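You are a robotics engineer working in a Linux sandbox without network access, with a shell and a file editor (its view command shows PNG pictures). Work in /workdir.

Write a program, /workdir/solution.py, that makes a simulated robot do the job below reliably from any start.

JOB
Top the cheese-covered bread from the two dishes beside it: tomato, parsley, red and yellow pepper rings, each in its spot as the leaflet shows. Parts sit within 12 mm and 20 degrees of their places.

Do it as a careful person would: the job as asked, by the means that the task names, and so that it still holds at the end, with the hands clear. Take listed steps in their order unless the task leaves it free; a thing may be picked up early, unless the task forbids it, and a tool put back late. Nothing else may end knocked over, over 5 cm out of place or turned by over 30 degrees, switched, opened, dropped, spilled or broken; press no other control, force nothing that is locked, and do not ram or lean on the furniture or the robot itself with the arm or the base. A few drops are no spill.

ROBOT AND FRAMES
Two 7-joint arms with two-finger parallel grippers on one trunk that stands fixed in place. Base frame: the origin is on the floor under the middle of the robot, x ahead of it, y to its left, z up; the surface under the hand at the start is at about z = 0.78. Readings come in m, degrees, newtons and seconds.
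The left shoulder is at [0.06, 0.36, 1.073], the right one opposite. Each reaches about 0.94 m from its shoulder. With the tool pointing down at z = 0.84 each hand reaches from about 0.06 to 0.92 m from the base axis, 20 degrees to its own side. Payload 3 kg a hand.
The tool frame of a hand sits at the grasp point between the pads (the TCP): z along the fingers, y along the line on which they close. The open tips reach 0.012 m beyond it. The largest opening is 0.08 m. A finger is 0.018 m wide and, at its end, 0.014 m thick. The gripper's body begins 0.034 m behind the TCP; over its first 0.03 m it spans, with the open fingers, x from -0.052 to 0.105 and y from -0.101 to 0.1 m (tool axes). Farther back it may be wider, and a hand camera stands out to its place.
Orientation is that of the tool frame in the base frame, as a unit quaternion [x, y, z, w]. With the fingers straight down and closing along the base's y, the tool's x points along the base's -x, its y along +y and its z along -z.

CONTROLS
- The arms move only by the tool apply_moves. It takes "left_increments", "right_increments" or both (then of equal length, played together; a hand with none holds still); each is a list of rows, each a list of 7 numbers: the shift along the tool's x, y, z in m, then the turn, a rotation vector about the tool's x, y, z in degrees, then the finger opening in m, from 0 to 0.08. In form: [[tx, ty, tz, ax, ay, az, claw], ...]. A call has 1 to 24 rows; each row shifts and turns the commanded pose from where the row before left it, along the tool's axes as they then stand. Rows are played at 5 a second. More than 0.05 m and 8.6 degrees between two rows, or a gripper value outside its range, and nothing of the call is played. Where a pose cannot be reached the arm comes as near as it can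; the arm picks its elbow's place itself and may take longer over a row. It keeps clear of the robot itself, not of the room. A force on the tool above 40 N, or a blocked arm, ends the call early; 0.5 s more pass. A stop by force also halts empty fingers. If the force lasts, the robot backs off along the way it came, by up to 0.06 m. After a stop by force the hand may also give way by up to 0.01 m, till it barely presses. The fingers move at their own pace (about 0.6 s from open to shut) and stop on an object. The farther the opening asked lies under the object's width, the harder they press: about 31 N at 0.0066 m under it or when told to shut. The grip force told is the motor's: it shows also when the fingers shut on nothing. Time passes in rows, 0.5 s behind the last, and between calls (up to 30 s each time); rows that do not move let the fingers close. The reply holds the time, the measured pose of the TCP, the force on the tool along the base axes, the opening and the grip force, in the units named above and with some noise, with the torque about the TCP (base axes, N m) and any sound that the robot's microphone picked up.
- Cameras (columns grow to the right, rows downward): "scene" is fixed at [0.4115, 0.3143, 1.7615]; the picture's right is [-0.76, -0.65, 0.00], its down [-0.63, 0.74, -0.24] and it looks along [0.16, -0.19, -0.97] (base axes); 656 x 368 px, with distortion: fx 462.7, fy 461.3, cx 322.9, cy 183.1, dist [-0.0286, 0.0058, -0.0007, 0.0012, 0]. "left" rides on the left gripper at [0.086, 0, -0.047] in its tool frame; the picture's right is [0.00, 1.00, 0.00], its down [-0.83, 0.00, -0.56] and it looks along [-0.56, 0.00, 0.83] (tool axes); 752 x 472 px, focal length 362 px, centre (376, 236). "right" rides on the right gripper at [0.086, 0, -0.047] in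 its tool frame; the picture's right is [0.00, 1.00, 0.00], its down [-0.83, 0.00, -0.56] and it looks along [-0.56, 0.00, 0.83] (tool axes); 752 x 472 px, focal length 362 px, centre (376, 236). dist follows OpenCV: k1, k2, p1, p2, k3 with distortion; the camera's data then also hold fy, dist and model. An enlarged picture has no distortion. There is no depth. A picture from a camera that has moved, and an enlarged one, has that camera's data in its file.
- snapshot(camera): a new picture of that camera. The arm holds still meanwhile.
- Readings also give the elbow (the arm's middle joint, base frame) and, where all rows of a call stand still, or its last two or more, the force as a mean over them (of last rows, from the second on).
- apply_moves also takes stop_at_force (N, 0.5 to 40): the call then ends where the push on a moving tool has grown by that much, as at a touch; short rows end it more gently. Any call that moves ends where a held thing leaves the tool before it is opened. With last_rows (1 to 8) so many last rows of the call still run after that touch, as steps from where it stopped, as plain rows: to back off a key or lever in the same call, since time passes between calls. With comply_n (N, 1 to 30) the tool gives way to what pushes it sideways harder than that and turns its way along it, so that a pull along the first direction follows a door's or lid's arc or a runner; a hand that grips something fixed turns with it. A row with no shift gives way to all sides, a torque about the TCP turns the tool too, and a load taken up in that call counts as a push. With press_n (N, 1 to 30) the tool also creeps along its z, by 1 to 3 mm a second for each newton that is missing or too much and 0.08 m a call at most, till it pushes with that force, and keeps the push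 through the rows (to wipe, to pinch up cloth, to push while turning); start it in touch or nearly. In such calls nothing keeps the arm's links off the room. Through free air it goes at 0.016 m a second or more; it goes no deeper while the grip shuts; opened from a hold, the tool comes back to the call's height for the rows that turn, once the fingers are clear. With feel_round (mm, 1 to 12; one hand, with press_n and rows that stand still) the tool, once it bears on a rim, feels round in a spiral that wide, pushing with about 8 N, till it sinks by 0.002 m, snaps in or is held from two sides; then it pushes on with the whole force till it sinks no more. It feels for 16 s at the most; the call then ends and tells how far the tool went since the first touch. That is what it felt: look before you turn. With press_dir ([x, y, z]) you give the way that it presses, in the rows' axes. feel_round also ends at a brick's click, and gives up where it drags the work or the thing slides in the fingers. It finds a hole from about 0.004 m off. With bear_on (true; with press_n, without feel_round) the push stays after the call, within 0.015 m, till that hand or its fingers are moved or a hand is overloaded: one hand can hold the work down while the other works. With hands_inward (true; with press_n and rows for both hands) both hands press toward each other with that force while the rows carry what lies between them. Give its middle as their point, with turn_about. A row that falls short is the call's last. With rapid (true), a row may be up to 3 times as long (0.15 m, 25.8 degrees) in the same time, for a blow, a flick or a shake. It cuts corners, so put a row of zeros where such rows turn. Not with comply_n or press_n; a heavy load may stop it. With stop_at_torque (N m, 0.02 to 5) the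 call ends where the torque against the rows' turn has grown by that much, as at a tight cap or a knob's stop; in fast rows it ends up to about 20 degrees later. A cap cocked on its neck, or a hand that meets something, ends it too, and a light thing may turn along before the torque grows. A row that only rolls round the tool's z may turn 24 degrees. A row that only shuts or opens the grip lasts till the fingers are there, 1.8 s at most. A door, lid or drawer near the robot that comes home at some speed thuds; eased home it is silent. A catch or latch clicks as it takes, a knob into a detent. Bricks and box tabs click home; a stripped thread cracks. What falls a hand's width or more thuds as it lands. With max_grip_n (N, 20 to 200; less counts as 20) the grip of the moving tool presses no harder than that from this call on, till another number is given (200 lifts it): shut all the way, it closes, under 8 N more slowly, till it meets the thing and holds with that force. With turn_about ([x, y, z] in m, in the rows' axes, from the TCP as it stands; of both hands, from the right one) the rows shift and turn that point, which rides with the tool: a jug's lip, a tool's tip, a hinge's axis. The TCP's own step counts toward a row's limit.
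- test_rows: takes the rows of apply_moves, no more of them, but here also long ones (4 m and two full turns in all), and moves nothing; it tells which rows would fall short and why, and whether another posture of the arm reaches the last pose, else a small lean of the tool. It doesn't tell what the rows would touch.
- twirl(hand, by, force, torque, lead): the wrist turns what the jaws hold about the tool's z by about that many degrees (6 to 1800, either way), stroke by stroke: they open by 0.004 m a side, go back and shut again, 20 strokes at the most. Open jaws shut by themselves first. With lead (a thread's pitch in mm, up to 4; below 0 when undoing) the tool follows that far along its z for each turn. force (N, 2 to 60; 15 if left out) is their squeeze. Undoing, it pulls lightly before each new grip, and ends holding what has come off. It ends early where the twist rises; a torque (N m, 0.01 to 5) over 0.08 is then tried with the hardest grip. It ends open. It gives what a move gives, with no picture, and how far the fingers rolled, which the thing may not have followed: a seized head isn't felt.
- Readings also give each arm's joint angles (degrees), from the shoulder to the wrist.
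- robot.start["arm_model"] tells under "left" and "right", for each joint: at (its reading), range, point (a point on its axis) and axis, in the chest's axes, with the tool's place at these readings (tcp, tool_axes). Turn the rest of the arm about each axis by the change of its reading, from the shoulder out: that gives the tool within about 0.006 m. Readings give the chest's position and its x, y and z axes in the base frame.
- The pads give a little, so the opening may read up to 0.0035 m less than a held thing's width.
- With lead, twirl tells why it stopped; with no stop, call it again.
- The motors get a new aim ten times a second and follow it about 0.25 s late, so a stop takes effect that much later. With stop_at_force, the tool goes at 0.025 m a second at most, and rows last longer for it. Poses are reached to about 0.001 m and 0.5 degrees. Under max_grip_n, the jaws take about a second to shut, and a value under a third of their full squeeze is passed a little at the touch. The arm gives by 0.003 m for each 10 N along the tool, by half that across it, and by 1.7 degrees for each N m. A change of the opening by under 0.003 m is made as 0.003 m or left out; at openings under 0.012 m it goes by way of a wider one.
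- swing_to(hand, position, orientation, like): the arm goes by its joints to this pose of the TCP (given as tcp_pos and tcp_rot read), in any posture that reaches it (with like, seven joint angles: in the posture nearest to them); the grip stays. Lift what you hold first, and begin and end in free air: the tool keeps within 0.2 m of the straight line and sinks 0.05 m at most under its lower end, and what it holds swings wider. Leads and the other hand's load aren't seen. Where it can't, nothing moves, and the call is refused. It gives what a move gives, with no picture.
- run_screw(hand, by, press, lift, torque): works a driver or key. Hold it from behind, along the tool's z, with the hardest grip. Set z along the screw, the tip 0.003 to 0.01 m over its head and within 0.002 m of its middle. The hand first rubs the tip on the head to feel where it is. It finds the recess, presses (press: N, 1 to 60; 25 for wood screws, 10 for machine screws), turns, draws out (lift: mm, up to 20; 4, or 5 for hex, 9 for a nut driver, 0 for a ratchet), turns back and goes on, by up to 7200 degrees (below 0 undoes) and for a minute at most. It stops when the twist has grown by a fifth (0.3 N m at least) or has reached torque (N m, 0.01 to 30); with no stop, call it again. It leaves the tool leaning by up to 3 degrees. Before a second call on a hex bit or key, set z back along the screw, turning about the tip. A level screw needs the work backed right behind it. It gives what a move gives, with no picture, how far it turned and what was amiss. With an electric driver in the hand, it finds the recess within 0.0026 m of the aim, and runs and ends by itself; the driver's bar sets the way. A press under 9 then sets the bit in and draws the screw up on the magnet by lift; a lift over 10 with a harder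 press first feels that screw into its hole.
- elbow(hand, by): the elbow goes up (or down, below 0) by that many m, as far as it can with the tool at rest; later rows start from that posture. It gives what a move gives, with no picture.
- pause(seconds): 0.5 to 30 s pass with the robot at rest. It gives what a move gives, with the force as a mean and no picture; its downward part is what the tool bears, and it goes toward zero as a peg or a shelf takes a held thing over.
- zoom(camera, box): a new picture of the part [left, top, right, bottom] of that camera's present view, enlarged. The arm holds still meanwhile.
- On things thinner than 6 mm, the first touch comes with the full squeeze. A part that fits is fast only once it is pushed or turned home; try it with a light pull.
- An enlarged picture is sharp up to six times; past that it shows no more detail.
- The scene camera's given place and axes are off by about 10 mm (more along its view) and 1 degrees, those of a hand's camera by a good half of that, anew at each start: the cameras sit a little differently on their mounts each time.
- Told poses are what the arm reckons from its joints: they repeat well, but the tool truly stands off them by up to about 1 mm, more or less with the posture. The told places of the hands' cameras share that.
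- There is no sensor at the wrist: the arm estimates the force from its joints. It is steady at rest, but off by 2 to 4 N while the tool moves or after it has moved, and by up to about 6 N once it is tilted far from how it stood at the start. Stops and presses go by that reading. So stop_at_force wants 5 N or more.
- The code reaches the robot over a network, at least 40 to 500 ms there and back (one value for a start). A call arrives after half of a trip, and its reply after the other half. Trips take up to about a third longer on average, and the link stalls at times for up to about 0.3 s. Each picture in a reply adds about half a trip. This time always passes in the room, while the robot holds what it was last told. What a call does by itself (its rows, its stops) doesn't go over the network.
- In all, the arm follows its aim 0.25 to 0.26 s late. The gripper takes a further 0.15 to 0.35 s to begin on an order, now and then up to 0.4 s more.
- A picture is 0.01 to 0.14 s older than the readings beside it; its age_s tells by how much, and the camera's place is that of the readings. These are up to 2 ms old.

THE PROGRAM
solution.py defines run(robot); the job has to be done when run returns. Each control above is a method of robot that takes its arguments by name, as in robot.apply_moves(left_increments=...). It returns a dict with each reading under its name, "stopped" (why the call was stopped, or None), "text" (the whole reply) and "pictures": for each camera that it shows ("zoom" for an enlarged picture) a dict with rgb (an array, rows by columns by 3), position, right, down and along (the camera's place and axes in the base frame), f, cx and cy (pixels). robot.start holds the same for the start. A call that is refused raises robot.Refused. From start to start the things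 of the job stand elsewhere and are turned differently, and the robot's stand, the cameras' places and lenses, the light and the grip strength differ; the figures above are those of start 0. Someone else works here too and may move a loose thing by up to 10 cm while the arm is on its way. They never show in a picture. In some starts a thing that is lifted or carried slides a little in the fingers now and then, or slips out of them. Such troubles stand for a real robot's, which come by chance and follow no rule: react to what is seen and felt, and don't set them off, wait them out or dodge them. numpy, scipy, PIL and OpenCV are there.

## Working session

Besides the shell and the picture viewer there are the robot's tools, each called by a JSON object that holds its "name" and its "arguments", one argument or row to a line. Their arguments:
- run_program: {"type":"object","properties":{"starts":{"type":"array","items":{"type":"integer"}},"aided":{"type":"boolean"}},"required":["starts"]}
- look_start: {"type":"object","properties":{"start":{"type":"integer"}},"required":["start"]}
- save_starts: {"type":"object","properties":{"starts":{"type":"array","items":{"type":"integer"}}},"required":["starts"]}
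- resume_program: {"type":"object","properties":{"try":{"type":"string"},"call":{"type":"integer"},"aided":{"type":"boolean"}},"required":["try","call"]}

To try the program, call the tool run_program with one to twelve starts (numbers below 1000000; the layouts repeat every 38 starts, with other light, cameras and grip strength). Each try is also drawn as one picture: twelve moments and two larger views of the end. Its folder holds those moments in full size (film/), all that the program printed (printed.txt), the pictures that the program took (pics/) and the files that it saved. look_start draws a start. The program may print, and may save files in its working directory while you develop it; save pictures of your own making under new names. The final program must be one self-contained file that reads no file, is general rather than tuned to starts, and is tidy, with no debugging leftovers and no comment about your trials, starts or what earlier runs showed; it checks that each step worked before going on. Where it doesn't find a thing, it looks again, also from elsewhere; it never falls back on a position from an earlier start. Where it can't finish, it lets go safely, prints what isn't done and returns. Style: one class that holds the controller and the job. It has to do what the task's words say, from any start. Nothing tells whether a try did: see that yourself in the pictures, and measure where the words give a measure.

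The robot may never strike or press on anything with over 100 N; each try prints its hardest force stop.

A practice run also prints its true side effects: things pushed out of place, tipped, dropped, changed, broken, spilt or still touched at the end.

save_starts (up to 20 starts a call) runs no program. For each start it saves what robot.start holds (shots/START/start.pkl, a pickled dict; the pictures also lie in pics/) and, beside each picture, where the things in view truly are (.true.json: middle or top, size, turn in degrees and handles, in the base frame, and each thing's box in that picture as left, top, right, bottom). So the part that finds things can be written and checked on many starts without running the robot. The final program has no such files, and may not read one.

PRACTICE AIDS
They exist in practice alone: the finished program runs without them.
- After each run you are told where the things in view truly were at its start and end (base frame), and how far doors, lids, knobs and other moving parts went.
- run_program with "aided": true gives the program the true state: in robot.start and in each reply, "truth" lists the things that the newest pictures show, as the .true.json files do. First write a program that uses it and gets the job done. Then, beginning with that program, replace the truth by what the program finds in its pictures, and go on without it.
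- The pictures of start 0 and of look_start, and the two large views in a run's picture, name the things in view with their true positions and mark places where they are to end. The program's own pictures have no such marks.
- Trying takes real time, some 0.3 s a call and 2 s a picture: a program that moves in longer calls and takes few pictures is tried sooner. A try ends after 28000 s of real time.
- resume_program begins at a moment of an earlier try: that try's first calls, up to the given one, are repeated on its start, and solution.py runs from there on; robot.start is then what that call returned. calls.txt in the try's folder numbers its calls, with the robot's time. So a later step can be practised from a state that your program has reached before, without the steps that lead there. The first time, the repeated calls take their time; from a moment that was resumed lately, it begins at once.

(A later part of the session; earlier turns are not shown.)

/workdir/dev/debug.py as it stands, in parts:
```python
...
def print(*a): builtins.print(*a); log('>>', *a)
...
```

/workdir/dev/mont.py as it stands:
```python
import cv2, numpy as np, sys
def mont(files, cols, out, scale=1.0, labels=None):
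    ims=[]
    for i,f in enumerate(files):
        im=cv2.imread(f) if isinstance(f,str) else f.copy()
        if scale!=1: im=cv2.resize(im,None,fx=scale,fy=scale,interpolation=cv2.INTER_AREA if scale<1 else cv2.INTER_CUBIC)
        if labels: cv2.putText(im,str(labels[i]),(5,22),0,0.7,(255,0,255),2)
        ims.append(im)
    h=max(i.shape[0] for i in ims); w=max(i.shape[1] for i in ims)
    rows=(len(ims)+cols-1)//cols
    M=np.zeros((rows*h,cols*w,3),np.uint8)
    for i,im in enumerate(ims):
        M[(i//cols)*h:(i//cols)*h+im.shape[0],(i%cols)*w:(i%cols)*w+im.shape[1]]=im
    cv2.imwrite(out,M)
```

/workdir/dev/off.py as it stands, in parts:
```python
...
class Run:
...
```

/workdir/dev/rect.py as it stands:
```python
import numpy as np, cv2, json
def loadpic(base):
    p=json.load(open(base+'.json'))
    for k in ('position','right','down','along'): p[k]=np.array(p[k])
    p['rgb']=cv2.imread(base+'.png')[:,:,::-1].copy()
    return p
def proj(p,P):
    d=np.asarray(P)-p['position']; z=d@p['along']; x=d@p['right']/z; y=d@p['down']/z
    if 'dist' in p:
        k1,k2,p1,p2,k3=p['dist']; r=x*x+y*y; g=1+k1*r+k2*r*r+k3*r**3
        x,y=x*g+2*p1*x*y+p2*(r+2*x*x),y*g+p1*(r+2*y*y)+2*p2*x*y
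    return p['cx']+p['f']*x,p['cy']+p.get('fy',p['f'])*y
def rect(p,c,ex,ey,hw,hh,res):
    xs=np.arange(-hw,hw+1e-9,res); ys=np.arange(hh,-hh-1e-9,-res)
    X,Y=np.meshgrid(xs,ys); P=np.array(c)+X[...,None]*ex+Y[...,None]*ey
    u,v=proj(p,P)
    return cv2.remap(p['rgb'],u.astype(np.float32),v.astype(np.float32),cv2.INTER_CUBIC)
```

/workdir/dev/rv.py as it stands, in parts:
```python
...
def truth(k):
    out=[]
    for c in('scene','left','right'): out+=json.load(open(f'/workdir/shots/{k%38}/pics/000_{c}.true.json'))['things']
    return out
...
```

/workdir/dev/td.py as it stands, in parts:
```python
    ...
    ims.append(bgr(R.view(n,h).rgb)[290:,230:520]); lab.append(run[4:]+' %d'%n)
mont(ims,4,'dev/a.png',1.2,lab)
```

```bash
cd /workdir && cat dev/off.py; cat dev/debug*.py 2>/dev/null | head -120; ls runs/025_start0 | head -20
```

```text
"""Offline replay of the perception over logged runs."""
import sys,re,json,pickle,glob,importlib,os; sys.path.insert(0,'/workdir/dev')
import main
from main import *
from mont import mont
from rect import loadpic
from rv import picmap,bgr
cv2.setNumThreads(1)
SH={'tomato':TOMATO,'red pe':RED,'yellow':YELLOW,'green ':GREEN,'parsle':TUFT,'bread':BREAD,'board':BOARD,'leafle':LEAFLET,'dish':DISH}
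PAT=r'(tomato|red pe|yellow|green |parsle|bread|board|leafle|dish) \[\s*([-\d.]+)\s+([-\d.]+)\s*\] y([-\d]+) z([\d.]+) s([-\d.]+)'
def place(m): return Place(SH[m[1]],np.array([float(m[2]),float(m[3])])/1000,float(m[4]),float(m[5]),float(m[6]))
class Fake:
    start={}
    def snapshot(s,camera): return {'pictures':{camera:s.p}}
class Run:
    def __init__(s,run):
        s.run=run; s.pm=picmap(run); s.job=PizzaJob(Fake()); s.job.mounts,s.job.whites=pickle.load(open(f'{run}/cams.pkl','rb'))
        s.surveys=[]; s.saws=[]; L=open(run+'/log.txt').read().split('\n'); cur=None
        for i,l in enumerate(L):
            m=re.match(r'survey call (\d+) t \S+ (\w+)',l)
            if m: cur=dict(n=int(m[1]),hand=m[2],things=[]); s.surveys.append(cur); laid=None
            m=re.match(r'\s+'+PAT,l)
            if m: cur['things'].append(place(m))
            m=re.match(r'\s+saw (\d+) (.*)',l)
            if m:
                p=place(re.match(PAT,m[2])); kind='carry' if p.z>.82 else 'post' if p.z>.8 else 'hover'
                if laid is None: laid=[q for q in cur['things'] if q.shape.grip and q.z==BREAD_TOP and q.score>.6]
                if not(kind=='carry' and s.saws and s.saws[-1]['n']==int(m[1])): s.saws.append(dict(n=int(m[1]),p=p,kind=kind,hand=cur['hand'],bread=cur['things'][0],laid=list(laid)))
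                if kind=='post': laid.append(p)
        ns=[x['n'] for x in s.surveys]+[1e9]
        for x,e in zip(s.surveys,ns[1:]): x['zooms']=[n for n,f in s.pm.items() if 'zoom' in f and x['n']<n<=e]
        s.surveys=[x for x in s.surveys if x['things']]
    def view(s,n,hand='left'):
        p=loadpic(s.pm[n]); s.job.robot.p=p; return s.job.look(hand)
    def sights(s,x):
        j=s.job; t=x['things']; j.bread,j.board,j.leaflet=t[:3]; j.dishes=[p for p in t if p.shape is DISH]; j.hand=x['hand']
        aims=[j.bread]+j.dishes
        return [(s.view(n-d,x['hand']),a) for n,a in zip(x['zooms'],aims) for d in(1,0)]
def pmap(f,items):
    from multiprocessing import Pool
    with Pool(min(8,os.cpu_count())) as p: return p.map(f,items,1)


import builtins, pickle, time, traceback
LOG = open('log.txt', 'w')
def log(*a): builtins.print(*a, file=LOG, flush=True)
def print(*a): builtins.print(*a); log('>>', *a)
def fmt(p): return '%s %s y%.0f z%.3f s%.2f' % (p.shape.name[:6], (p.xy * 1000).round(1), p.yaw, p.z, p.score)
np.set_printoptions(precision=3, suppress=True, linewidth=200)
class Spy:
    def __init__(s, r): s.r = r; s.n = 0; s.tests = 0
    def __getattr__(s, k):
        v = getattr(s.r, k)
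        if k in ('start', 'Refused'): return v
        def f(**a):
            s.n += 1; o = v(**a)
            if k == 'test_rows':
                s.tests += 1
                if 'short' in o['text']: log('      no:', o['text'][o['text'].find('short'):][:150])
            if o.get('stopped'): log('      STOP', s.n, o['stopped'])
            return o
        return f
class Debug(PizzaJob):
    def survey(s):
        log('survey call', s.robot.n, 't', s.readings['clock'], s.hand); super().survey()
        for p in [s.bread, s.board, s.leaflet] + s.dishes + s.parts: log('    ', fmt(p), (to_local(s.bread, p.xy) * 1000).round(1), round(wrap(p.yaw - s.bread.yaw, p.shape.period)))
    def calibrate(s):
        super().calibrate(); log('  mount', s.mounts[s.hand][:3] * 1000, np.degrees(s.mounts[s.hand][3:]))
    def look_down(s, *a, **k):
        v = super().look_down(*a, **k); log('   view', s.robot.n, s.pose()); return v
    def plan(s, shape, spot):
        log(shape.name, spot, 'call', s.robot.n, 't', s.readings['clock'])
        w, a, b = super().plan(shape, spot)
        log('   take %.1f' % a.cost, a.pose, 'put %.1f' % b.cost, b.pose, 'shift', ((to_local(s.bread, b.place.xy) - spot) * 1000).round(), 'tests', s.robot.tests, '| was', fmt(a.place)); return w, a, b
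    def set_fingers(s, o):
        super().set_fingers(o); log('     ask %.2f gap %.1f F %.1f' % (o * 1000, s.reading('finger_gap') * 1000, s.reading('grip_force')))
    def lower(s, p):
        super().lower(p); log('     down', ((s.pose() - p)[:3] * 1000).round(1), s.reading('ft_force'))
    def check_load(s, v, put):
        p = super().check_load(v, put); log('     load F %.1f' % s.reading('grip_force'), None if p is None else ((p - put.pose)[:3] * 1000).round(1)); return p
    def lay(s, shape, spot, slack):
        global measure
        m = measure
        def spy(view, part, search):
            r = m(view, part, search); search != 0.008 and log('     saw', s.robot.n, fmt(r), 'diff', ((r.xy - part.xy) * 1000).round(1), round(wrap(r.yaw - part.yaw, r.shape.period))); return r
        measure = spy
        try: super().lay(shape, spot, slack)
        finally: measure = m
    low = (9, None)
    def play(s, rows, **o):
        r = super().play(rows, **o)
        if s.leaflet:
            p = s.pose(); w = p[:3] - 0.207 * tool_axes(p)[:, 2]; e = np.array(s.reading('elbow'))
            pts = np.vstack([np.linspace(SHOULDER[s.hand], e, 8), np.linspace(e, w, 10)])
            g = np.array([[*to_base(s.leaflet, (x, 0.134 * u)), TABLE + 0.265 * u] for x in np.linspace(-.21, .21, 15) for u in np.linspace(0, 1, 8)])
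            d = length(pts[:, None] - g).min()
            if d < s.low[0]: s.low = (d, s.robot.n, p, e)
        return r
    HOOK
def run(robot):
    j = Debug(Spy(robot))
    try: j.run()
    except Exception: log(traceback.format_exc()); raise
    finally: log('arm to leaflet', j.low); log('end call', j.robot.n, 't', j.readings['clock'], 'tests', j.robot.tests); pickle.dump((j.mounts, j.whites), open('cams.pkl', 'wb'))
calls.txt
cams.pkl
film
film.png
log.txt
pics
printed.txt
solution.py
```

```bash
cd /workdir && grep -n "DROP\|>>" runs/025_start0/log.txt | cut -c1-200; awk '/survey call/{c++} c==5 || c==6' runs/025_start0/log.txt | cut -c1-220 | head -90
```

```text
33:   DROP at [  0.482  -0.018   0.852 -46.307  -0.105] [0.112 0.016]
39:>> Looking again: the tomato slice has slipped out
86:   DROP at [  0.55    0.102   0.852 -16.552  -0.179] [-0.021 -0.02 ]
92:>> Looking again: the red pepper ring has slipped out
151:   DROP at [ 0.576  0.035  0.853 50.158 -0.159] [0.008 0.046]
157:>> Looking again: the parsley tuft has slipped out
205:   DROP at [  0.503   0.048   0.853 -24.126  -0.136] [ 0.051 -0.014]
211:>> Looking again: the parsley tuft has slipped out
248:>> Looking again: stopped in row 2 (left hand): the force on the tool changed by as much as was asked; the commanded pose now lies on the row's line, as far along as the tool got
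274:>> Looking again: stopped in row 2 (left hand): the force on the tool changed by as much as was asked; the commanded pose now lies on the row's line, as far along as the tool got
300:>> Looking again: stopped in row 3 (left hand): the force on the tool changed by as much as was asked; the commanded pose now lies on the row's line, as far along as the tool got
329:>> Looking again: no parsley tuft can be brought to its spot
356:>> Looking again: stopped in row 3 (right hand): the force on the tool changed by as much as was asked; the commanded pose now lies on the row's line, as far along as the tool got
379:>> Looking again: no parsley tuft can be brought to its spot
406:>> Looking again: stopped in row 3 (left hand): the force on the tool changed by as much as was asked; the commanded pose now lies on the row's line, as far along as the tool got
427:>> Not done: the parsley tuft at (0.04, 0)
survey call 238 t 326.3 left
   view 241 [  0.532   0.078   1.085 -10.446   9.755]
   view 245 [ 0.756  0.259  1.015 11.731 10.238]
   view 249 [  0.382  -0.097   1.014 -34.959  10.051]
   view 253 [  0.528   0.131   0.984 -70.225 -10.281]
     bread [548.7  73.3] y225 z0.796 s0.53 [0. 0.] 0
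     board [548.7  73.3] y45 z0.780 s0.64 [0. 0.] 0
     leafle [ 605.  -117.8] y226 z0.780 s0.69 [ 95.4 175. ] 2
     dish [755.9 257.6] y72 z0.780 s0.82 [-276.9   16.2] 27
     dish [381.  -95.2] y45 z0.780 s0.77 [237.7   0.5] 0
     green  [703.6 219.3] y84 z0.784 s0.85 [-212.7    6.3] -21
     parsle [517.3 106.9] y226 z0.814 s0.84 [ -1.6 -46. ] 1
     tomato [546.1  69.4] y-10 z0.814 s0.86 [4.6 0.9] 5
     red pe [502.7  75.1] y108 z0.814 s0.78 [ 31.3 -33.8] 3
     yellow [549.  119.6] y104 z0.814 s0.84 [-33.  -32.5] -1
     parsle [ 371.  -154.9] y113 z0.784 s0.87 [287.   35.7] -112
     yellow [549.1  26.9] y104 z0.814 s0.80 [32.5 33.1] -1
     parsle [580.6  42.1] y225 z0.814 s0.83 [-0.5 44.6] 0
     parsle [426.6  10. ] y224 z0.780 s0.86 [131.1 -41.5] -1
     red pe [596.   73.1] y108 z0.814 s0.86 [-33.3  33.6] 3
     green  [804.8 295.6] y32 z0.784 s0.85 [-338.3   23.9] 47
parsley tuft (-0.04, 0) call 254 t 345.9
   take 0.6 [   0.371   -0.155    0.799 -149.5      0.   ] put 0.8 [  0.578   0.103   0.829 -37.5     0.   ] shift [-2.  0.] tests 35 | was parsle [ 371.  -154.9] y113 z0.784 s0.87
     saw 257 parsle [ 371.8 -154.9] y113 z0.784 s0.80 diff [0.8 0. ] 0
     down [0.4 0.  0.4] [-1.0, 3.1, 1.3]
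     ask 20.66 gap 21.6 F 4.5
     saw 263 parsle [578.3 103.1] y225 z0.839 s0.79 diff [-0.4  0.4] 0
     load F 3.7 [0. 0. 1.]
     down [ 0.1 -0.1  0.3] [-0.8, 0.9, 2.7]
     ask 25.00 gap 24.6 F 0.0
     saw 268 parsle [576.4 102.2] y225 z0.814 s0.82 diff [-2.  -0.8] 0
parsley tuft (0.04, 0) call 268 t 371.9
   take 36.1 [  0.427   0.01    0.795 -46.      0.   ] put 9.2 [  0.516   0.041   0.829 -45.      0.   ] shift [ 6. -0.] tests 36 | was parsle [426.6  10. ] y224 z0.780 s0.86
     saw 271 parsle [427.  10.] y224 z0.780 s0.80 diff [0.4 0. ] 0
      STOP 273 stopped in row 2 (left hand): the force on the tool changed by as much as was asked; the commanded pose now lies on the row's line, as far along as the tool got
     ask 29.00 gap 28.6 F 0.0
>> Looking again: stopped in row 2 (left hand): the force on the tool changed by as much as was asked; the commanded pose now lies on the row's line, as far along as the tool got
survey call 275 t 379.7 left
   view 278 [  0.539   0.086   1.084 -50.647  10.22 ]
   view 282 [  0.758   0.257   1.014 -28.224  10.129]
   view 286 [  0.382  -0.098   1.015 -74.525  10.03 ]
     bread [548.7  73.3] y225 z0.796 s0.52 [0. 0.] 0
     board [548.7  73.3] y45 z0.780 s0.63 [0. 0.] 0
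     leafle [ 601.  -122.5] y226 z0.780 s0.69 [101.5 175.5] 2
     dish [753.9 259.6] y72 z0.780 s0.81 [-276.9   13.4] 27
     dish [381.  -95.2] y45 z0.780 s0.83 [237.7   0.5] 0
     parsle [517.4 107.1] y225 z0.814 s0.83 [ -1.7 -46. ] 0
     tomato [546.2  69.1] y-10 z0.814 s0.87 [4.7 1.2] 5
     yellow [549.1 119.4] y100 z0.814 s0.82 [-32.8 -32.3] -5
     green  [703.9 219.1] y88 z0.784 s0.86 [-212.8    6.6] -17
     parsle [426.9  10. ] y224 z0.780 s0.88 [130.9 -41.4] -1
     parsle [577.3 102.7] y222 z0.814 s0.84 [-41.1  -0.5] -3
     red pe [502.8  74.8] y108 z0.814 s0.78 [ 31.4 -33.5] 3
     green  [804.9 295.9] y32 z0.784 s0.86 [-338.6   23.8] 47
     parsle [580.7  42.2] y226 z0.814 s0.82 [-0.7 44.6] 1
     red pe [596.3  72.9] y104 z0.814 s0.80 [-33.4  33.9] -1
     yellow [549.5  27.1] y104 z0.814 s0.79 [32.1 33.3] -1
parsley tuft (0.04, 0) call 287 t 393.5
   take 36.1 [  0.427   0.01    0.795 -46.      0.   ] put 9.3 [  0.516   0.041   0.829 -45.      0.   ] shift [ 6. -0.] tests 40 | was parsle [426.9  10. ] y224 z0.780 s0.88
     saw 290 parsle [426.9  10. ] y224 z0.780 s0.80 diff [0. 0.] 0
      STOP 292 stopped in row 2 (left hand): the force on the tool changed by as much as was asked; the commanded pose now lies on the row's line, as far along as the tool got
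     ask 29.00 gap 28.9 F 0.0
>> Looking again: stopped in row 2 (left hand): the force on the tool changed by as much as was asked; the commanded pose now lies on the row's line, as far along as the tool got
```

View /workdir/runs/025_start0/film.png

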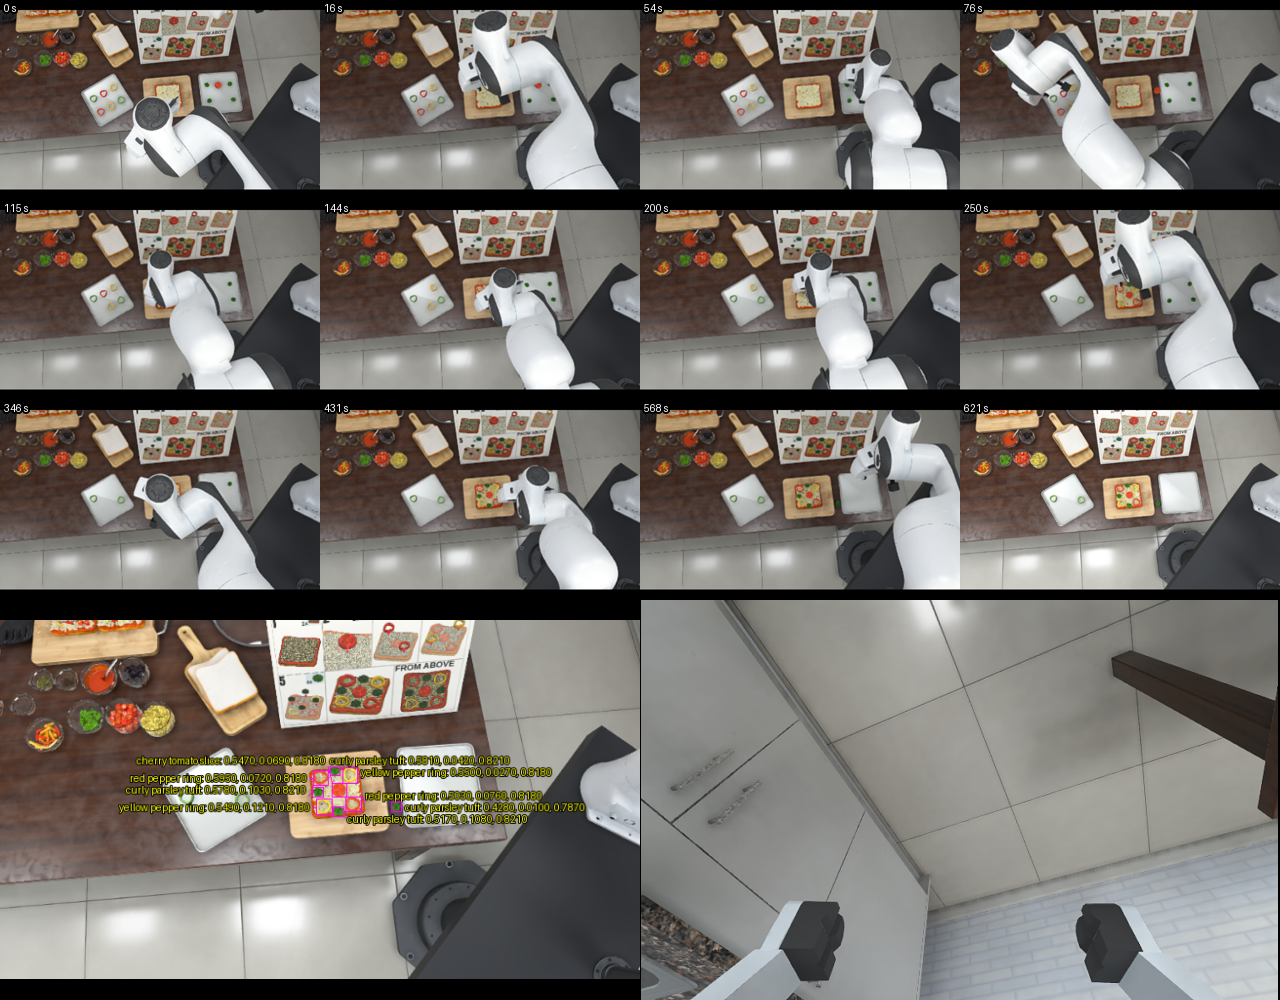

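```bash
cd /workdir && for k in 5 9 24; do echo == $k; grep -n "DROP\|>>" runs/025_start$k/log.txt | cut -c1-110 | head -24; done; awk '/survey call/{c++} c==2' runs/025_start5/log.txt | cut -c1-200 | head -40
```

```text
== 5
33:   DROP at [  0.506  -0.055   0.852 -41.366   0.429] [0.171 0.014]
39:>> Looking again: the tomato slice has slipped out
65:>> Looking again: stopped in row 6 (left hand): the force on the tool changed by as much as was asked; the 
91:>> Looking again: stopped in row 6 (left hand): the force on the tool changed by as much as was asked; the 
123:>> Looking again: stopped in row 5 (right hand): the force on the tool changed by as much as was asked; th
149:>> Looking again: stopped in row 6 (right hand): the force on the tool changed by as much as was asked; th
175:>> Looking again: stopped in row 6 (right hand): the force on the tool changed by as much as was asked; th
201:>> Looking again: stopped in row 6 (left hand): the force on the tool changed by as much as was asked; the
247:   DROP at [ 0.748  0.235  0.852 -9.061 -0.247] [-0.205 -0.024]
253:>> Looking again: the yellow pepper ring has slipped out
309:   DROP at [ 0.582  0.086  0.854 21.429 -0.225] [ 0.019 -0.036]
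315:>> Looking again: the parsley tuft has slipped out
358:>> Looking again: stopped in row 6 (left hand): the force on the tool changed by as much as was asked; the
389:>> Looking again: stopped in row 6 (left hand): the force on the tool changed by as much as was asked; the
426:>> Looking again: no parsley tuft can be brought to its spot
453:>> Looking again: no parsley tuft can be brought to its spot
480:>> Looking again: no parsley tuft can be brought to its spot
507:>> Looking again: no parsley tuft can be brought to its spot
534:>> Looking again: no parsley tuft can be brought to its spot
561:>> Looking again: no parsley tuft can be brought to its spot
588:>> Looking again: no parsley tuft can be brought to its spot
614:>> Not done: the tomato slice at (0, 0)
615:>> Not done: the parsley tuft at (0.04, 0)
== 9
33:   DROP at [  0.406   0.198   0.852 -23.901   0.   ] [0.093 0.02 ]
39:>> Looking again: the tomato slice has slipped out
85:   DROP at [ 0.401  0.426  0.851 41.581 -0.199] [-0.135  0.014]
91:>> Looking again: the red pepper ring has slipped out
151:   DROP at [  0.376   0.083   0.854 -97.865   0.56 ] [ 0.207 -0.014]
157:>> Looking again: the parsley tuft has slipped out
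209:   DROP at [ 0.392  0.322  0.855 -3.669 -0.104] [-0.031  0.005]
215:>> Looking again: the parsley tuft has slipped out
237:>> Looking again: no parsley tuft can be brought to its spot
259:>> Looking again: no parsley tuft can be brought to its spot
287:>> Looking again: no parsley tuft can be brought to its spot
309:>> Looking again: no parsley tuft can be brought to its spot
335:>> Looking again: no parsley tuft can be brought to its spot
357:>> Looking again: no parsley tuft can be brought to its spot
379:>> Looking again: no parsley tuft can be brought to its spot
401:>> Looking again: no parsley tuft can be brought to its spot
423:>> Looking again: no parsley tuft can be brought to its spot
445:>> Looking again: no parsley tuft can be brought to its spot
471:>> Looking again: no parsley tuft can be brought to its spot
493:>> Looking again: no parsley tuft can be brought to its spot
515:>> Looking again: no parsley tuft can be brought to its spot
536:>> Not done: the parsley tuft at (-0.04, 0)
537:>> Not done: the parsley tuft at (0.04, 0)
== 24
33:   DROP at [  0.443   0.211   0.852 -23.429  -0.313] [0.079 0.008]
39:>> Looking again: the tomato slice has slipped out
86:   DROP at [ 0.457  0.496  0.852 42.091  0.387] [-0.207  0.014]
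92:>> Looking again: the red pepper ring has slipped out
114:>> Looking again: no red pepper ring can be brought to its spot
136:>> Looking again: no red pepper ring can be brought to its spot
178:>> Looking again: no red pepper ring can be brought to its spot
196:>> Looking again: there is no way to look at the table
232:>> Looking again: no red pepper ring can be brought to its spot
268:>> Looking again: no red pepper ring can be brought to its spot
290:>> Looking again: no red pepper ring can be brought to its spot
322:>> Looking again: no yellow pepper ring can be brought to its spot
344:>> Looking again: no yellow pepper ring can be brought to its spot
366:>> Looking again: no yellow pepper ring can be brought to its spot
402:>> Looking again: no yellow pepper ring can be brought to its spot
438:>> Looking again: no yellow pepper ring can be brought to its spot
456:>> Looking again: there is no way to look at the table
492:>> Looking again: no yellow pepper ring can be brought to its spot
514:>> Looking again: no yellow pepper ring can be brought to its spot
562:   DROP at [  0.431   0.302   0.854 -46.668   0.105] [-0.013 -0.006]
568:>> Looking again: the parsley tuft has slipped out
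595:>> Looking again: no tomato slice can be brought to its spot
622:>> Looking again: no tomato slice can be brought to its spot
640:>> Looking again: there is no way to look at the table
survey call 50 t 71.5 left
   view 53 [ 0.603  0.075  1.085 -6.791 10.117]
   view 57 [ 0.772  0.265  1.029 13.44   0.341]
   view 61 [  0.436  -0.087   1.013 -29.905   9.796]
     bread [620.4  73.3] y225 z0.796 s0.79 [0. 0.] 0
     board [620.4  73.3] y45 z0.780 s0.59 [0. 0.] 0
     leafle [ 640.  -102.5] y225 z0.780 s0.69 [110.5 138.2] 0
     dish [815.  277.4] y39 z0.780 s0.67 [-281.9   -6.7] -6
     dish [432.5 -83.6] y48 z0.780 s0.78 [243.8 -21.9] 3
     parsle [368.1 -98.5] y221 z0.784 s0.86 [299.9 -56.9] -4
     green  [752.3 273.4] y52 z0.784 s0.85 [-234.7  -48.2] -53
     parsle [442.  -20.8] y278 z0.784 s0.84 [192.7 -59.6] 53
     parsle [ 425.9 -144.9] y116 z0.784 s0.87 [291.8  16.8] -109
     yellow [795.1 218.7] y64 z0.784 s0.86 [-226.3   20.7] -41
     parsle [ 471.6 -155.3] y357 z0.784 s0.87 [266.9  56.5] 132
     red pe [836.2 251.1] y108 z0.784 s0.87 [-278.3   26.9] 3
     yellow [793.4 308.6] y52 z0.784 s0.84 [-288.7  -44.1] -53
     red pe [834.5 336.6] y100 z0.784 s0.86 [-337.6  -34.8] -5
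     tomato [499.2 -34.3] y6 z0.784 s0.84 [161.8  -9.6] 21
     green  [878.4 279.4] y116 z0.784 s0.83 [-328.1   36.7] 11
tomato slice (0, 0) call 62 t 85.0
   take 9.6 [ 0.499 -0.034  0.798 51.46   0.   ] put 0.0 [ 0.62   0.073  0.828 30.     0.   ] shift [0. 0.] tests 15 | was tomato [499.2 -34.3] y6 z0.784 s0.84
     saw 65 tomato [501.2 -31.9] y11 z0.784 s0.52 diff [2.  2.4] 5
      STOP 67 stopped in row 6 (left hand): the force on the tool changed by as much as was asked; the commanded pose now lies on the row's line, as far along as the tool got
     ask 38.00 gap 38.1 F 0.1
>> Looking again: stopped in row 6 (left hand): the force on the tool changed by as much as was asked; the commanded pose now lies on the row's line, as far along as the tool got
```

```bash
cd /workdir && cat > dev/tz.py <<'E'
import sys; sys.path.insert(0,'/workdir/dev')
from off import *
# usage: tz.py run:survey:zoomindex ...
ims=[]
for a in sys.argv[1:]:
    run,i,z=a.split(':'); r=Run('runs/'+run); x=r.surveys[int(i)]; n=x['zooms'][int(z)]
    im=cv2.imread(r.pm[n]); cv2.putText(im,a,(5,20),0,.6,(255,0,255),2); ims.append(cv2.resize(im,(600,377)))
while len(ims)%2: ims.append(ims[0]*0)
cv2.imwrite('dev/a.png',np.vstack([np.hstack(ims[i:i+2]) for i in range(0,len(ims),2)]))
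E
python dev/tz.py 025_start5:1:2 025_start5:-1:0 025_start9:-1:0 025_start24:-1:0 025_start24:-1:1 025_start2:1:0
```

```text
[ WARN:0@0.356] global loadsave.cpp:275 findDecoder imread_('runs/025_start5/pics/077_zoom'): can't open/read file: check file path/integrity
Traceback (most recent call last):
  File "/workdir/dev/tz.py", line 7, in <module>
    im=cv2.imread(r.pm[n]); cv2.putText(im,a,(5,20),0,.6,(255,0,255),2); ims.append(cv2.resize(im,(600,377)))
                                                                                    ~~~~~~~~~~^^^^^^^^^^^^^^
cv2.error: OpenCV(4.12.0) /io/opencv/modules/imgproc/src/resize.cpp:4208: error: (-215:Assertion failed) !ssize.empty() in function 'resize'
```

```bash
cd /workdir && sed -i 's/im=cv2.imread(r.pm\[n\]);/im=np.ascontiguousarray(loadpic(r.pm[n])["rgb"][...,::-1]);/' dev/tz.py && python dev/tz.py 025_start5:1:2 025_start5:-1:0 025_start9:-1:0 025_start24:-1:0 025_start24:2:1 025_start2:1:0
```

```text
(no output)
```

View /workdir/dev/a.png

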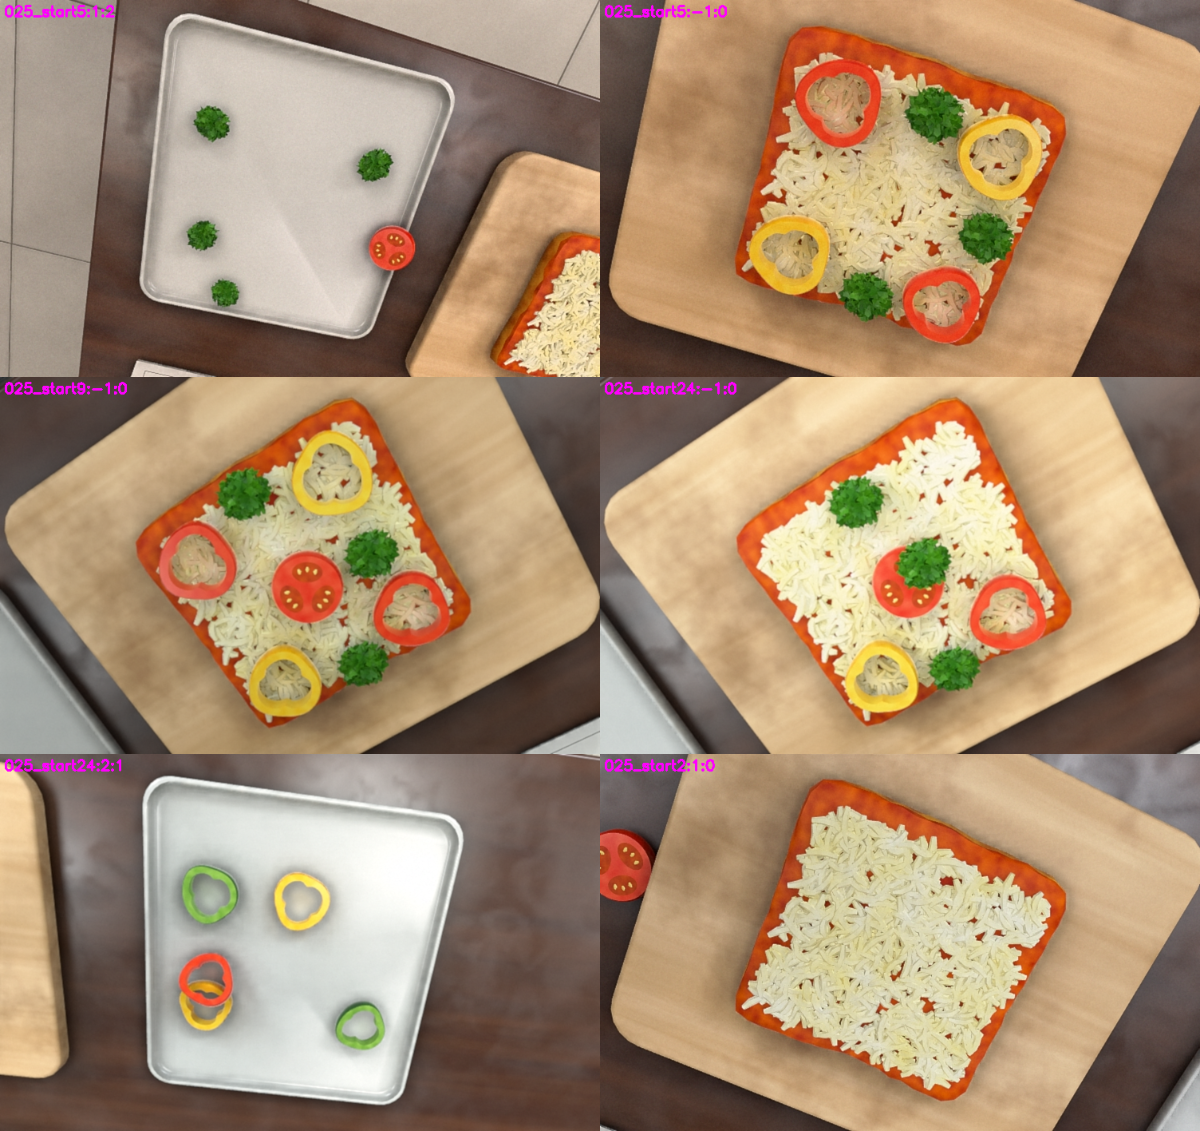

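```bash
cd /workdir && sed -n 300,426p runs/025_start5/log.txt | grep -v "view\|green\|yellow\|red pe\|leafle\|board" | cut -c1-190; python - <<'E'
import json,glob
f=sorted(glob.glob('/workdir/shots/0/pics/*scene*.true.json'))
print(open(f[0]).read()[:1500] if f else glob.glob('/workdir/shots/0/*'))
E
```

```text
     load F 1.7 [0. 0. 1.]
     down [ 0.9 -0.5 -0.3] [0.0, 0.7, 0.6]
     ask 25.00 gap 25.1 F 0.0
     saw 297 parsle [648.6  44.9] y224 z0.814 s0.82 diff [0.8 0. ] 0
parsley tuft (0, -0.0395) call 297 t 457.0
   take 0.0 [  0.427  -0.145   0.799 -80.      0.   ] put 0.0 [ 0.593  0.102  0.829 29.     0.   ] shift [-0.  0.] tests 55 | was parsle [ 426.9 -144.8] y115 z0.784 s0.88
     saw 300 parsle [ 426.5 -144.8] y115 z0.784 s0.87 diff [-0.4  0. ] 0
     down [0.5 0.3 0.6] [1.5, -0.7, 0.5]
     ask 20.39 gap 20.8 F 2.1
   DROP at [ 0.582  0.086  0.854 21.429 -0.225] [ 0.019 -0.036]
     ask 28.39 gap 27.9 F 0.0
     ask 20.39 gap 19.8 F 0.1
     saw 310 parsle [581.1  90.5] y224 z0.838 s-0.00 diff [-12. -12.] 0
     load F 0.0 None
     ask 25.00 gap 24.8 F 0.0
>> Looking again: the parsley tuft has slipped out
survey call 312 t 487.1 left
     bread [620.4  73.3] y224 z0.796 s0.62 [0. 0.] 0
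     dish [815.  277.4] y39 z0.780 s0.80 [-281.9   -9.1] -6
     dish [432.5 -85.6] y48 z0.780 s0.83 [245.4 -18.4] 4
     parsle [442.4 -20.3] y279 z0.784 s0.88 [192.6 -58. ] 54
     tomato [499.9 -35.9] y5 z0.784 s0.82 [162.5  -6.6] 21
     parsle [649.4  45.5] y222 z0.814 s0.82 [-1.2 40.2] -2
     parsle [ 472.4 -155.1] y0 z0.784 s0.87 [265.7  59.2] 136
parsley tuft (0, -0.0395) call 348 t 563.6
   take 0.0 [   0.442   -0.02     0.799 -103.5      0.   ] put 2.2 [   0.594    0.103    0.829 -158.       0.   ] shift [-2.  0.] tests 65 | was parsle [442.4 -20.3] y279 z0.784 s0.88
     saw 351 parsle [442.4 -19.5] y279 z0.784 s0.88 diff [0.  0.8] 0
     down [ 0.3 -0.5 -0.3] [0.1, -0.9, 0.5]
     ask 21.09 gap 21.4 F 0.5
     ask 29.00 gap 29.5 F 0.0
     ask 19.79 gap 20.8 F 2.9
     saw 359 parsle [594.3 103.5] y224 z0.839 s0.72 diff [0.4 0. ] 0
     load F 3.6 [0. 0. 1.]
     down [ 0.2 -0.7 -0.1] [0.4, 0.5, 1.5]
     ask 25.00 gap 24.8 F 0.1
     saw 364 parsle [595.7 103.7] y224 z0.814 s0.80 diff [1.6 0.8] 0
parsley tuft (-0.04, 0) call 364 t 597.6
   take 5.3 [  0.472  -0.155   0.799 -60.      0.   ] put 4.1 [   0.646    0.101    0.829 -195.5      0.   ] shift [ 2. -2.] tests 66 | was parsle [ 472.4 -155.1] y0 z0.784 s0.87
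     saw 367 parsle [ 472.4 -155.1] y0 z0.784 s0.86 diff [0. 0.] 0
      STOP 369 stopped in row 6 (left hand): the force on the tool changed by as much as was asked; the commanded pose now lies on the row's line, as far along as the tool got
     ask 29.00 gap 28.8 F 0.0
>> Looking again: stopped in row 6 (left hand): the force on the tool changed by as much as was asked; the commanded pose now lies on the row's line, as far along as the tool got
survey call 371 t 608.9 left
     bread [620.4  73.3] y225 z0.796 s0.62 [0. 0.] 0
     dish [815.  277.4] y39 z0.780 s0.76 [-281.9   -6.7] -6
     dish [432.5 -85.6] y48 z0.780 s0.83 [245.2 -20.5] 3
     parsle [594.7 103. ] y225 z0.814 s0.85 [ -2.8 -39.2] 0
     parsle [649.1  45.4] y222 z0.814 s0.83 [-0.5 40. ] -3
     parsle [ 471.9 -155.3] y358 z0.784 s0.87 [266.6  56.6] 133
     tomato [501.5 -36.3] y3 z0.784 s0.80 [161.5  -6.6] 18
parsley tuft (-0.04, 0) call 407 t 685.0
   take 7.8 [  0.472  -0.155   0.799 -69.5     0.   ] put 2.4 [   0.649    0.102    0.829 -202.5      0.   ] shift [-0.  0.] tests 76 | was parsle [ 471.9 -155.3] y358 z0.784 s0.87
     saw 410 parsle [ 472.3 -155.3] y358 z0.784 s0.85 diff [0.4 0. ] 0
      STOP 412 stopped in row 6 (left hand): the force on the tool changed by as much as was asked; the commanded pose now lies on the row's line, as far along as the tool got
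     ask 29.00 gap 29.5 F 0.4
>> Looking again: stopped in row 6 (left hand): the force on the tool changed by as much as was asked; the commanded pose now lies on the row's line, as far along as the tool got
survey call 414 t 705.3 left
     bread [619.7  73.3] y224 z0.796 s0.62 [0. 0.] 0
     dish [815.  277.4] y39 z0.780 s0.84 [-282.3  -11.1] -5
     dish [432.5 -85.6] y48 z0.780 s0.82 [245.  -15.8] 4
     parsle [595.  103.6] y225 z0.814 s0.84 [ -3.3 -38.9] 1
     tomato [499.1 -35.5] y8 z0.784 s0.84 [162.3  -5.5] 24
     parsle [649.8  45.5] y222 z0.814 s0.81 [-2.4 40.9] -2
     parsle [ 472.2 -155.1] y0 z0.784 s0.86 [264.8  61.9] 136
parsley tuft (-0.04, 0) call 450 t 778.9
   take 8.7 [   0.471   -0.153    0.801 -240.      12.   ] put 2.9 [  0.65    0.102   0.831 -16.     12.   ] shift [-0. -2.] tests 86 | was parsle [ 472.2 -155.1] y0 z0.784 s0.86
     saw 454 parsle [ 473.  -155.9] y0 z0.784 s0.83 diff [ 0.8 -0.8] 0
     down [ 0.4 -0.   0.6] [1.9, 0.1, 2.5]
     ask 20.87 gap 22.0 F 3.8
     saw 461 parsle [647.1 102.8] y224 z0.838 s0.75 diff [0. 0.] 0
     load F 4.0 [0. 0. 1.]
     down [-0.3 -0.1  0.3] [0.4, -1.0, 0.4]
     ask 25.00 gap 25.1 F 0.0
     saw 466 parsle [647.9 100.9] y224 z0.814 s0.83 diff [ 0.8 -1.6] 0
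parsley tuft (0.04, 0) call 466 t 820.2
>> Looking again: no parsley tuft can be brought to its spot
{"time_s": 0.0, "things": [{"name": "red pepper ring", "centre": [0.736, 0.318, 0.788], "size": [0.032, 0.032, 0.009], "yaw": -104.0, "tilt": 0, "foot_top_z": [0.784, 0.793], "box": [198, 201, 215, 216]}, {"name": "red pepper ring", "centre": [0.785, 0.249, 0.788], "size": [0.032, 0.032, 0.009], "yaw": 142.0, "tilt": 0, "foot_top_z": [0.784, 0.793], "box": [204, 164, 220, 179]}, {"name": "yellow pepper ring", "centre": [0.77, 0.2, 0.788], "size": [0.032, 0.032, 0.009], "yaw": 98.0, "tilt": 0, "foot_top_z": [0.784, 0.793], "box": [226, 151, 241, 166]}, {"name": "yellow pepper ring", "centre": [0.719, 0.272, 0.788], "size": [0.032, 0.032, 0.009], "yaw": -33.0, "tilt": 0, "foot_top_z": [0.784, 0.793], "box": [220, 191, 235, 206]}, {"name": "curly parsley tuft", "centre": [0.395, -0.031, 0.791], "size": [0.023, 0.02, 0.014], "yaw": -85.0, "tilt": 0, "foot_top_z": [0.784, 0.798], "box": [424, 181, 435, 191]}, {"name": "curly parsley tuft", "centre": [0.316, -0.104, 0.791], "size": [0.023, 0.02, 0.014], "yaw": -143.0, "tilt": 0, "foot_top_z": [0.784, 0.798], "box": [473, 179, 483, 188]}, {"name": "curly parsley tuft", "centre": [0.449, -0.084, 0.791], "size": [0.023, 0.02, 0.014], "yaw": -175.0, "tilt": 0, "foot_top_z": [0.784, 0.798], "box": [419, 149, 429, 158]}, {"name": "curly parsley tuft", "centre": [0.371, -0.155, 0.791], "size": [0.023, 0.02, 0.014], "yaw": 111.0, "tilt": 0, "foot_top_z": [0.784, 0.798], "box": [466, 146, 476, 156]}, {"name": "cherry tomato slice", "centre"
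```

```bash
cd /workdir && cat dev/rv.py | head -40; python - <<'E'
import sys; sys.path.insert(0,'/workdir/dev')
from rv import truth
t=truth(5)
for x in t: print({k:v for k,v in x.items() if k!='box'})
E
```

```text
import sys,re,json,pickle,glob; sys.path.insert(0,'/workdir/dev')
from main import *
from mont import mont
from rect import loadpic
def picmap(run):
    calls=[int(l.split()[0]) for l in open(f'{run}/calls.txt') if l.split()[-1] in('snapshot','zoom')]
    fs=[f[:-4] for f in sorted(glob.glob(f'{run}/pics/*.png'),key=lambda f:int(f.split('/')[-1].split('_')[0])) if not f.split('/')[-1].startswith('000')]
    assert len(fs)==len(calls),(len(fs),len(calls))
    return dict(zip(calls,fs))
def getview(run,n,cam='left'):
    mounts,whites=pickle.load(open(f'{run}/cams.pkl','rb'))
    p=loadpic(picmap(run)[n])
    v=View((p['rgb']/whites[cam]).astype(np.float32),p['position'],np.array([p[a] for a in('right','down','along')]).T,np.array([p['f']]*2),np.array([p['cx'],p['cy']]),0,.32)
    return remount(v,mounts[cam])
def bgr(im,g=1): return np.clip(im*g,0,255).astype(np.uint8)[...,::-1].copy()
def truth(k):
    out=[]
    for c in('scene','left','right'): out+=json.load(open(f'/workdir/shots/{k%38}/pics/000_{c}.true.json'))['things']
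    return out
def carries(run):
    """(call of the carry view, bread place)"""
    L=open(run+'/log.txt').read().split('\n'); bread=None; out=[]
    for i,l in enumerate(L):
        m=re.match(r'\s+bread \[\s*([-\d.]+)\s+([-\d.]+)\s*\] y([-\d]+)',l)
        if m: bread=Place(BREAD,np.array([float(m[1]),float(m[2])])/1000,float(m[3]),BOARD_TOP)
        if 'load F' in l: out.append((int(L[i-1].split()[1]),bread))
    return out
{'name': 'red pepper ring', 'centre': [0.833, 0.336, 0.788], 'size': [0.032, 0.032, 0.009], 'yaw': -139.0, 'tilt': 0, 'foot_top_z': [0.784, 0.793]}
{'name': 'red pepper ring', 'centre': [0.836, 0.252, 0.788], 'size': [0.032, 0.032, 0.009], 'yaw': 108.0, 'tilt': 0, 'foot_top_z': [0.784, 0.793]}
{'name': 'yellow pepper ring', 'centre': [0.795, 0.219, 0.788], 'size': [0.032, 0.032, 0.009], 'yaw': 64.0, 'tilt': 0, 'foot_top_z': [0.784, 0.793]}
{'name': 'yellow pepper ring', 'centre': [0.793, 0.308, 0.788], 'size': [0.032, 0.032, 0.009], 'yaw': -67.0, 'tilt': 0, 'foot_top_z': [0.784, 0.793]}
{'name': 'curly parsley tuft', 'centre': [0.442, -0.02, 0.791], 'size': [0.023, 0.02, 0.014], 'yaw': -81.0, 'tilt': 0, 'foot_top_z': [0.784, 0.798]}
{'name': 'curly parsley tuft', 'centre': [0.368, -0.099, 0.791], 'size': [0.023, 0.02, 0.014], 'yaw': -139.0, 'tilt': 0, 'foot_top_z': [0.784, 0.798]}
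{'name': 'curly parsley tuft', 'centre': [0.499, -0.069, 0.791], 'size': [0.023, 0.02, 0.014], 'yaw': -171.0, 'tilt': 0, 'foot_top_z': [0.784, 0.798]}
{'name': 'curly parsley tuft', 'centre': [0.426, -0.145, 0.791], 'size': [0.023, 0.02, 0.014], 'yaw': 115.0, 'tilt': 0, 'foot_top_z': [0.784, 0.798]}
{'name': 'cherry tomato slice', 'centre': [0.461, -0.105, 0.788], 'size': [0.031, 0.031, 0.009], 'yaw': -153.0, 'tilt': 0, 'foot_top_z': [0.784, 0.793]}
{'name': 'pizza leaflet', 'centre': [0.707, -0.174, 0.913], 'size': [0.42, 0.193, 0.265], 'yaw': -135.0, 'tilt': 0, 'foot_top_z': [0.78, 1.045]}
{'name': 'green pepper ring', 'centre': [0.751, 0.274, 0.788], 'size': [0.032, 0.032, 0.009], 'yaw': 171.0, 'tilt': 0, 'foot_top_z': [0.784, 0.793]}
{'name': 'cheese-covered bread', 'centre': [0.62, 0.073, 0.805], 'size': [0.117, 0.113, 0.018], 'yaw': -135.0, 'tilt': 0, 'foot_top_z': [0.796, 0.814]}
{'name': 'small pizza board', 'centre': [0.62, 0.073, 0.788], 'size': [0.218, 0.188, 0.016], 'yaw': -135.0, 'tilt': 0, 'foot_top_z': [0.78, 0.796]}
{'name': 'square garnish dish', 'centre': [0.434, -0.084, 0.785], 'size': [0.18, 0.19, 0.011], 'yaw': -132.0, 'tilt': 0, 'foot_top_z': [0.78, 0.791]}
{'name': 'square pepper dish', 'centre': [0.815, 0.277, 0.785], 'size': [0.18, 0.19, 0.011], 'yaw': -142.0, 'tilt': 0, 'foot_top_z': [0.78, 0.791]}
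{'name': 'green pepper ring', 'centre': [0.878, 0.281, 0.788], 'size': [0.032, 0.032, 0.009], 'yaw': 120.0, 'tilt': 0, 'foot_top_z': [0.784, 0.793]}
{'name': 'red pepper ring', 'centre': [0.833, 0.336, 0.788], 'size': [0.032, 0.032, 0.009], 'yaw': -139.0, 'tilt': 0, 'foot_top_z': [0.784, 0.793]}
{'name': 'red pepper ring', 'centre': [0.836, 0.252, 0.788], 'size': [0.032, 0.032, 0.009], 'yaw': 108.0, 'tilt': 0, 'foot_top_z': [0.784, 0.793]}
{'name': 'yellow pepper ring', 'centre': [0.795, 0.219, 0.788], 'size': [0.032, 0.032, 0.009], 'yaw': 64.0, 'tilt': 0, 'foot_top_z': [0.784, 0.793]}
{'name': 'yellow pepper ring', 'centre': [0.793, 0.308, 0.788], 'size': [0.032, 0.032, 0.009], 'yaw': -67.0, 'tilt': 0, 'foot_top_z': [0.784, 0.793]}
{'name': 'curly parsley tuft', 'centre': [0.442, -0.02, 0.791], 'size': [0.023, 0.02, 0.014], 'yaw': -81.0, 'tilt': 0, 'foot_top_z': [0.784, 0.798]}
{'name': 'curly parsley tuft', 'centre': [0.368, -0.099, 0.791], 'size': [0.023, 0.02, 0.014], 'yaw': -139.0, 'tilt': 0, 'foot_top_z': [0.784, 0.798]}
{'name': 'curly parsley tuft', 'centre': [0.499, -0.069, 0.791], 'size': [0.023, 0.02, 0.014], 'yaw': -171.0, 'tilt': 0, 'foot_top_z': [0.784, 0.798]}
{'name': 'curly parsley tuft', 'centre': [0.426, -0.145, 0.791], 'size': [0.023, 0.02, 0.014], 'yaw': 115.0, 'tilt': 0, 'foot_top_z': [0.784, 0.798]}
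{'name': 'cherry tomato slice', 'centre': [0.461, -0.105, 0.788], 'size': [0.031, 0.031, 0.009], 'yaw': -153.0, 'tilt': 0, 'foot_top_z': [0.784, 0.793]}
{'name': 'pizza leaflet', 'centre': [0.707, -0.174, 0.913], 'size': [0.42, 0.193, 0.265], 'yaw': -135.0, 'tilt': 0, 'foot_top_z': [0.78, 1.045]}
{'name': 'green pepper ring', 'centre': [0.751, 0.274, 0.788], 'size': [0.032, 0.032, 0.009], 'yaw': 171.0, 'tilt': 0, 'foot_top_z': [0.784, 0.793]}
{'name': 'cheese-covered bread', 'centre': [0.62, 0.073, 0.805], 'size': [0.117, 0.113, 0.018], 'yaw': -135.0, 'tilt': 0, 'foot_top_z': [0.796, 0.814]}
{'name': 'small pizza board', 'centre': [0.62, 0.073, 0.788], 'size': [0.218, 0.188, 0.016], 'yaw': -135.0, 'tilt': 0, 'foot_top_z': [0.78, 0.796]}
{'name': 'square garnish dish', 'centre': [0.434, -0.084, 0.785], 'size': [0.18, 0.19, 0.011], 'yaw': -132.0, 'tilt': 0, 'foot_top_z': [0.78, 0.791]}
{'name': 'square pepper dish', 'centre': [0.815, 0.277, 0.785], 'size': [0.18, 0.19, 0.011], 'yaw': -142.0, 'tilt': 0, 'foot_top_z': [0.78, 0.791]}
{'name': 'green pepper ring', 'centre': [0.878, 0.281, 0.788], 'size': [0.032, 0.032, 0.009], 'yaw': 120.0, 'tilt': 0, 'foot_top_z': [0.784, 0.793]}
{'name': 'red pepper ring', 'centre': [0.833, 0.336, 0.788], 'size': [0.032, 0.032, 0.009], 'yaw': -139.0, 'tilt': 0, 'foot_top_z': [0.784, 0.793]}
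{'name': 'red pepper ring', 'centre': [0.836, 0.252, 0.788], 'size': [0.032, 0.032, 0.009], 'yaw': 108.0, 'tilt': 0, 'foot_top_z': [0.784, 0.793]}
{'name': 'yellow pepper ring', 'centre': [0.795, 0.219, 0.788], 'size': [0.032, 0.032, 0.009], 'yaw': 64.0, 'tilt': 0, 'foot_top_z': [0.784, 0.793]}
{'name': 'yellow pepper ring', 'centre': [0.793, 0.308, 0.788], 'size': [0.032, 0.032, 0.009], 'yaw': -67.0, 'tilt': 0, 'foot_top_z': [0.784, 0.793]}
{'name': 'curly parsley tuft', 'centre': [0.442, -0.02, 0.791], 'size': [0.023, 0.02, 0.014], 'yaw': -81.0, 'tilt': 0, 'foot_top_z': [0.784, 0.798]}
{'name': 'curly parsley tuft', 'centre': [0.368, -0.099, 0.791], 'size': [0.023, 0.02, 0.014], 'yaw': -139.0, 'tilt': 0, 'foot_top_z': [0.784, 0.798]}
{'name': 'curly parsley tuft', 'centre': [0.499, -0.069, 0.791], 'size': [0.023, 0.02, 0.014], 'yaw': -171.0, 'tilt': 0, 'foot_top_z': [0.784, 0.798]}
{'name': 'curly parsley tuft', 'centre': [0.426, -0.145, 0.791], 'size': [0.023, 0.02, 0.014], 'yaw': 115.0, 'tilt': 0, 'foot_top_z': [0.784, 0.798]}
{'name': 'cherry tomato slice', 'centre': [0.461, -0.105, 0.788], 'size': [0.031, 0.031, 0.009], 'yaw': -153.0, 'tilt': 0, 'foot_top_z': [0.784, 0.793]}
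{'name': 'pizza leaflet', 'centre': [0.707, -0.174, 0.913], 'size': [0.42, 0.193, 0.265], 'yaw': -135.0, 'tilt': 0, 'foot_top_z': [0.78, 1.045]}
{'name': 'green pepper ring', 'centre': [0.751, 0.274, 0.788], 'size': [0.032, 0.032, 0.009], 'yaw': 171.0, 'tilt': 0, 'foot_top_z': [0.784, 0.793]}
{'name': 'cheese-covered bread', 'centre': [0.62, 0.073, 0.805], 'size': [0.117, 0.113, 0.018], 'yaw': -135.0, 'tilt': 0, 'foot_top_z': [0.796, 0.814]}
{'name': 'small pizza board', 'centre': [0.62, 0.073, 0.788], 'size': [0.218, 0.188, 0.016], 'yaw': -135.0, 'tilt': 0, 'foot_top_z': [0.78, 0.796]}
{'name': 'square garnish dish', 'centre': [0.434, -0.084, 0.785], 'size': [0.18, 0.19, 0.011], 'yaw': -132.0, 'tilt': 0, 'foot_top_z': [0.78, 0.791]}
{'name': 'square pepper dish', 'centre': [0.815, 0.277, 0.785], 'size': [0.18, 0.19, 0.011], 'yaw': -142.0, 'tilt': 0, 'foot_top_z': [0.78, 0.791]}
{'name': 'green pepper ring', 'centre': [0.878, 0.281, 0.788], 'size': [0.032, 0.032, 0.009], 'yaw': 120.0, 'tilt': 0, 'foot_top_z': [0.784, 0.793]}
```

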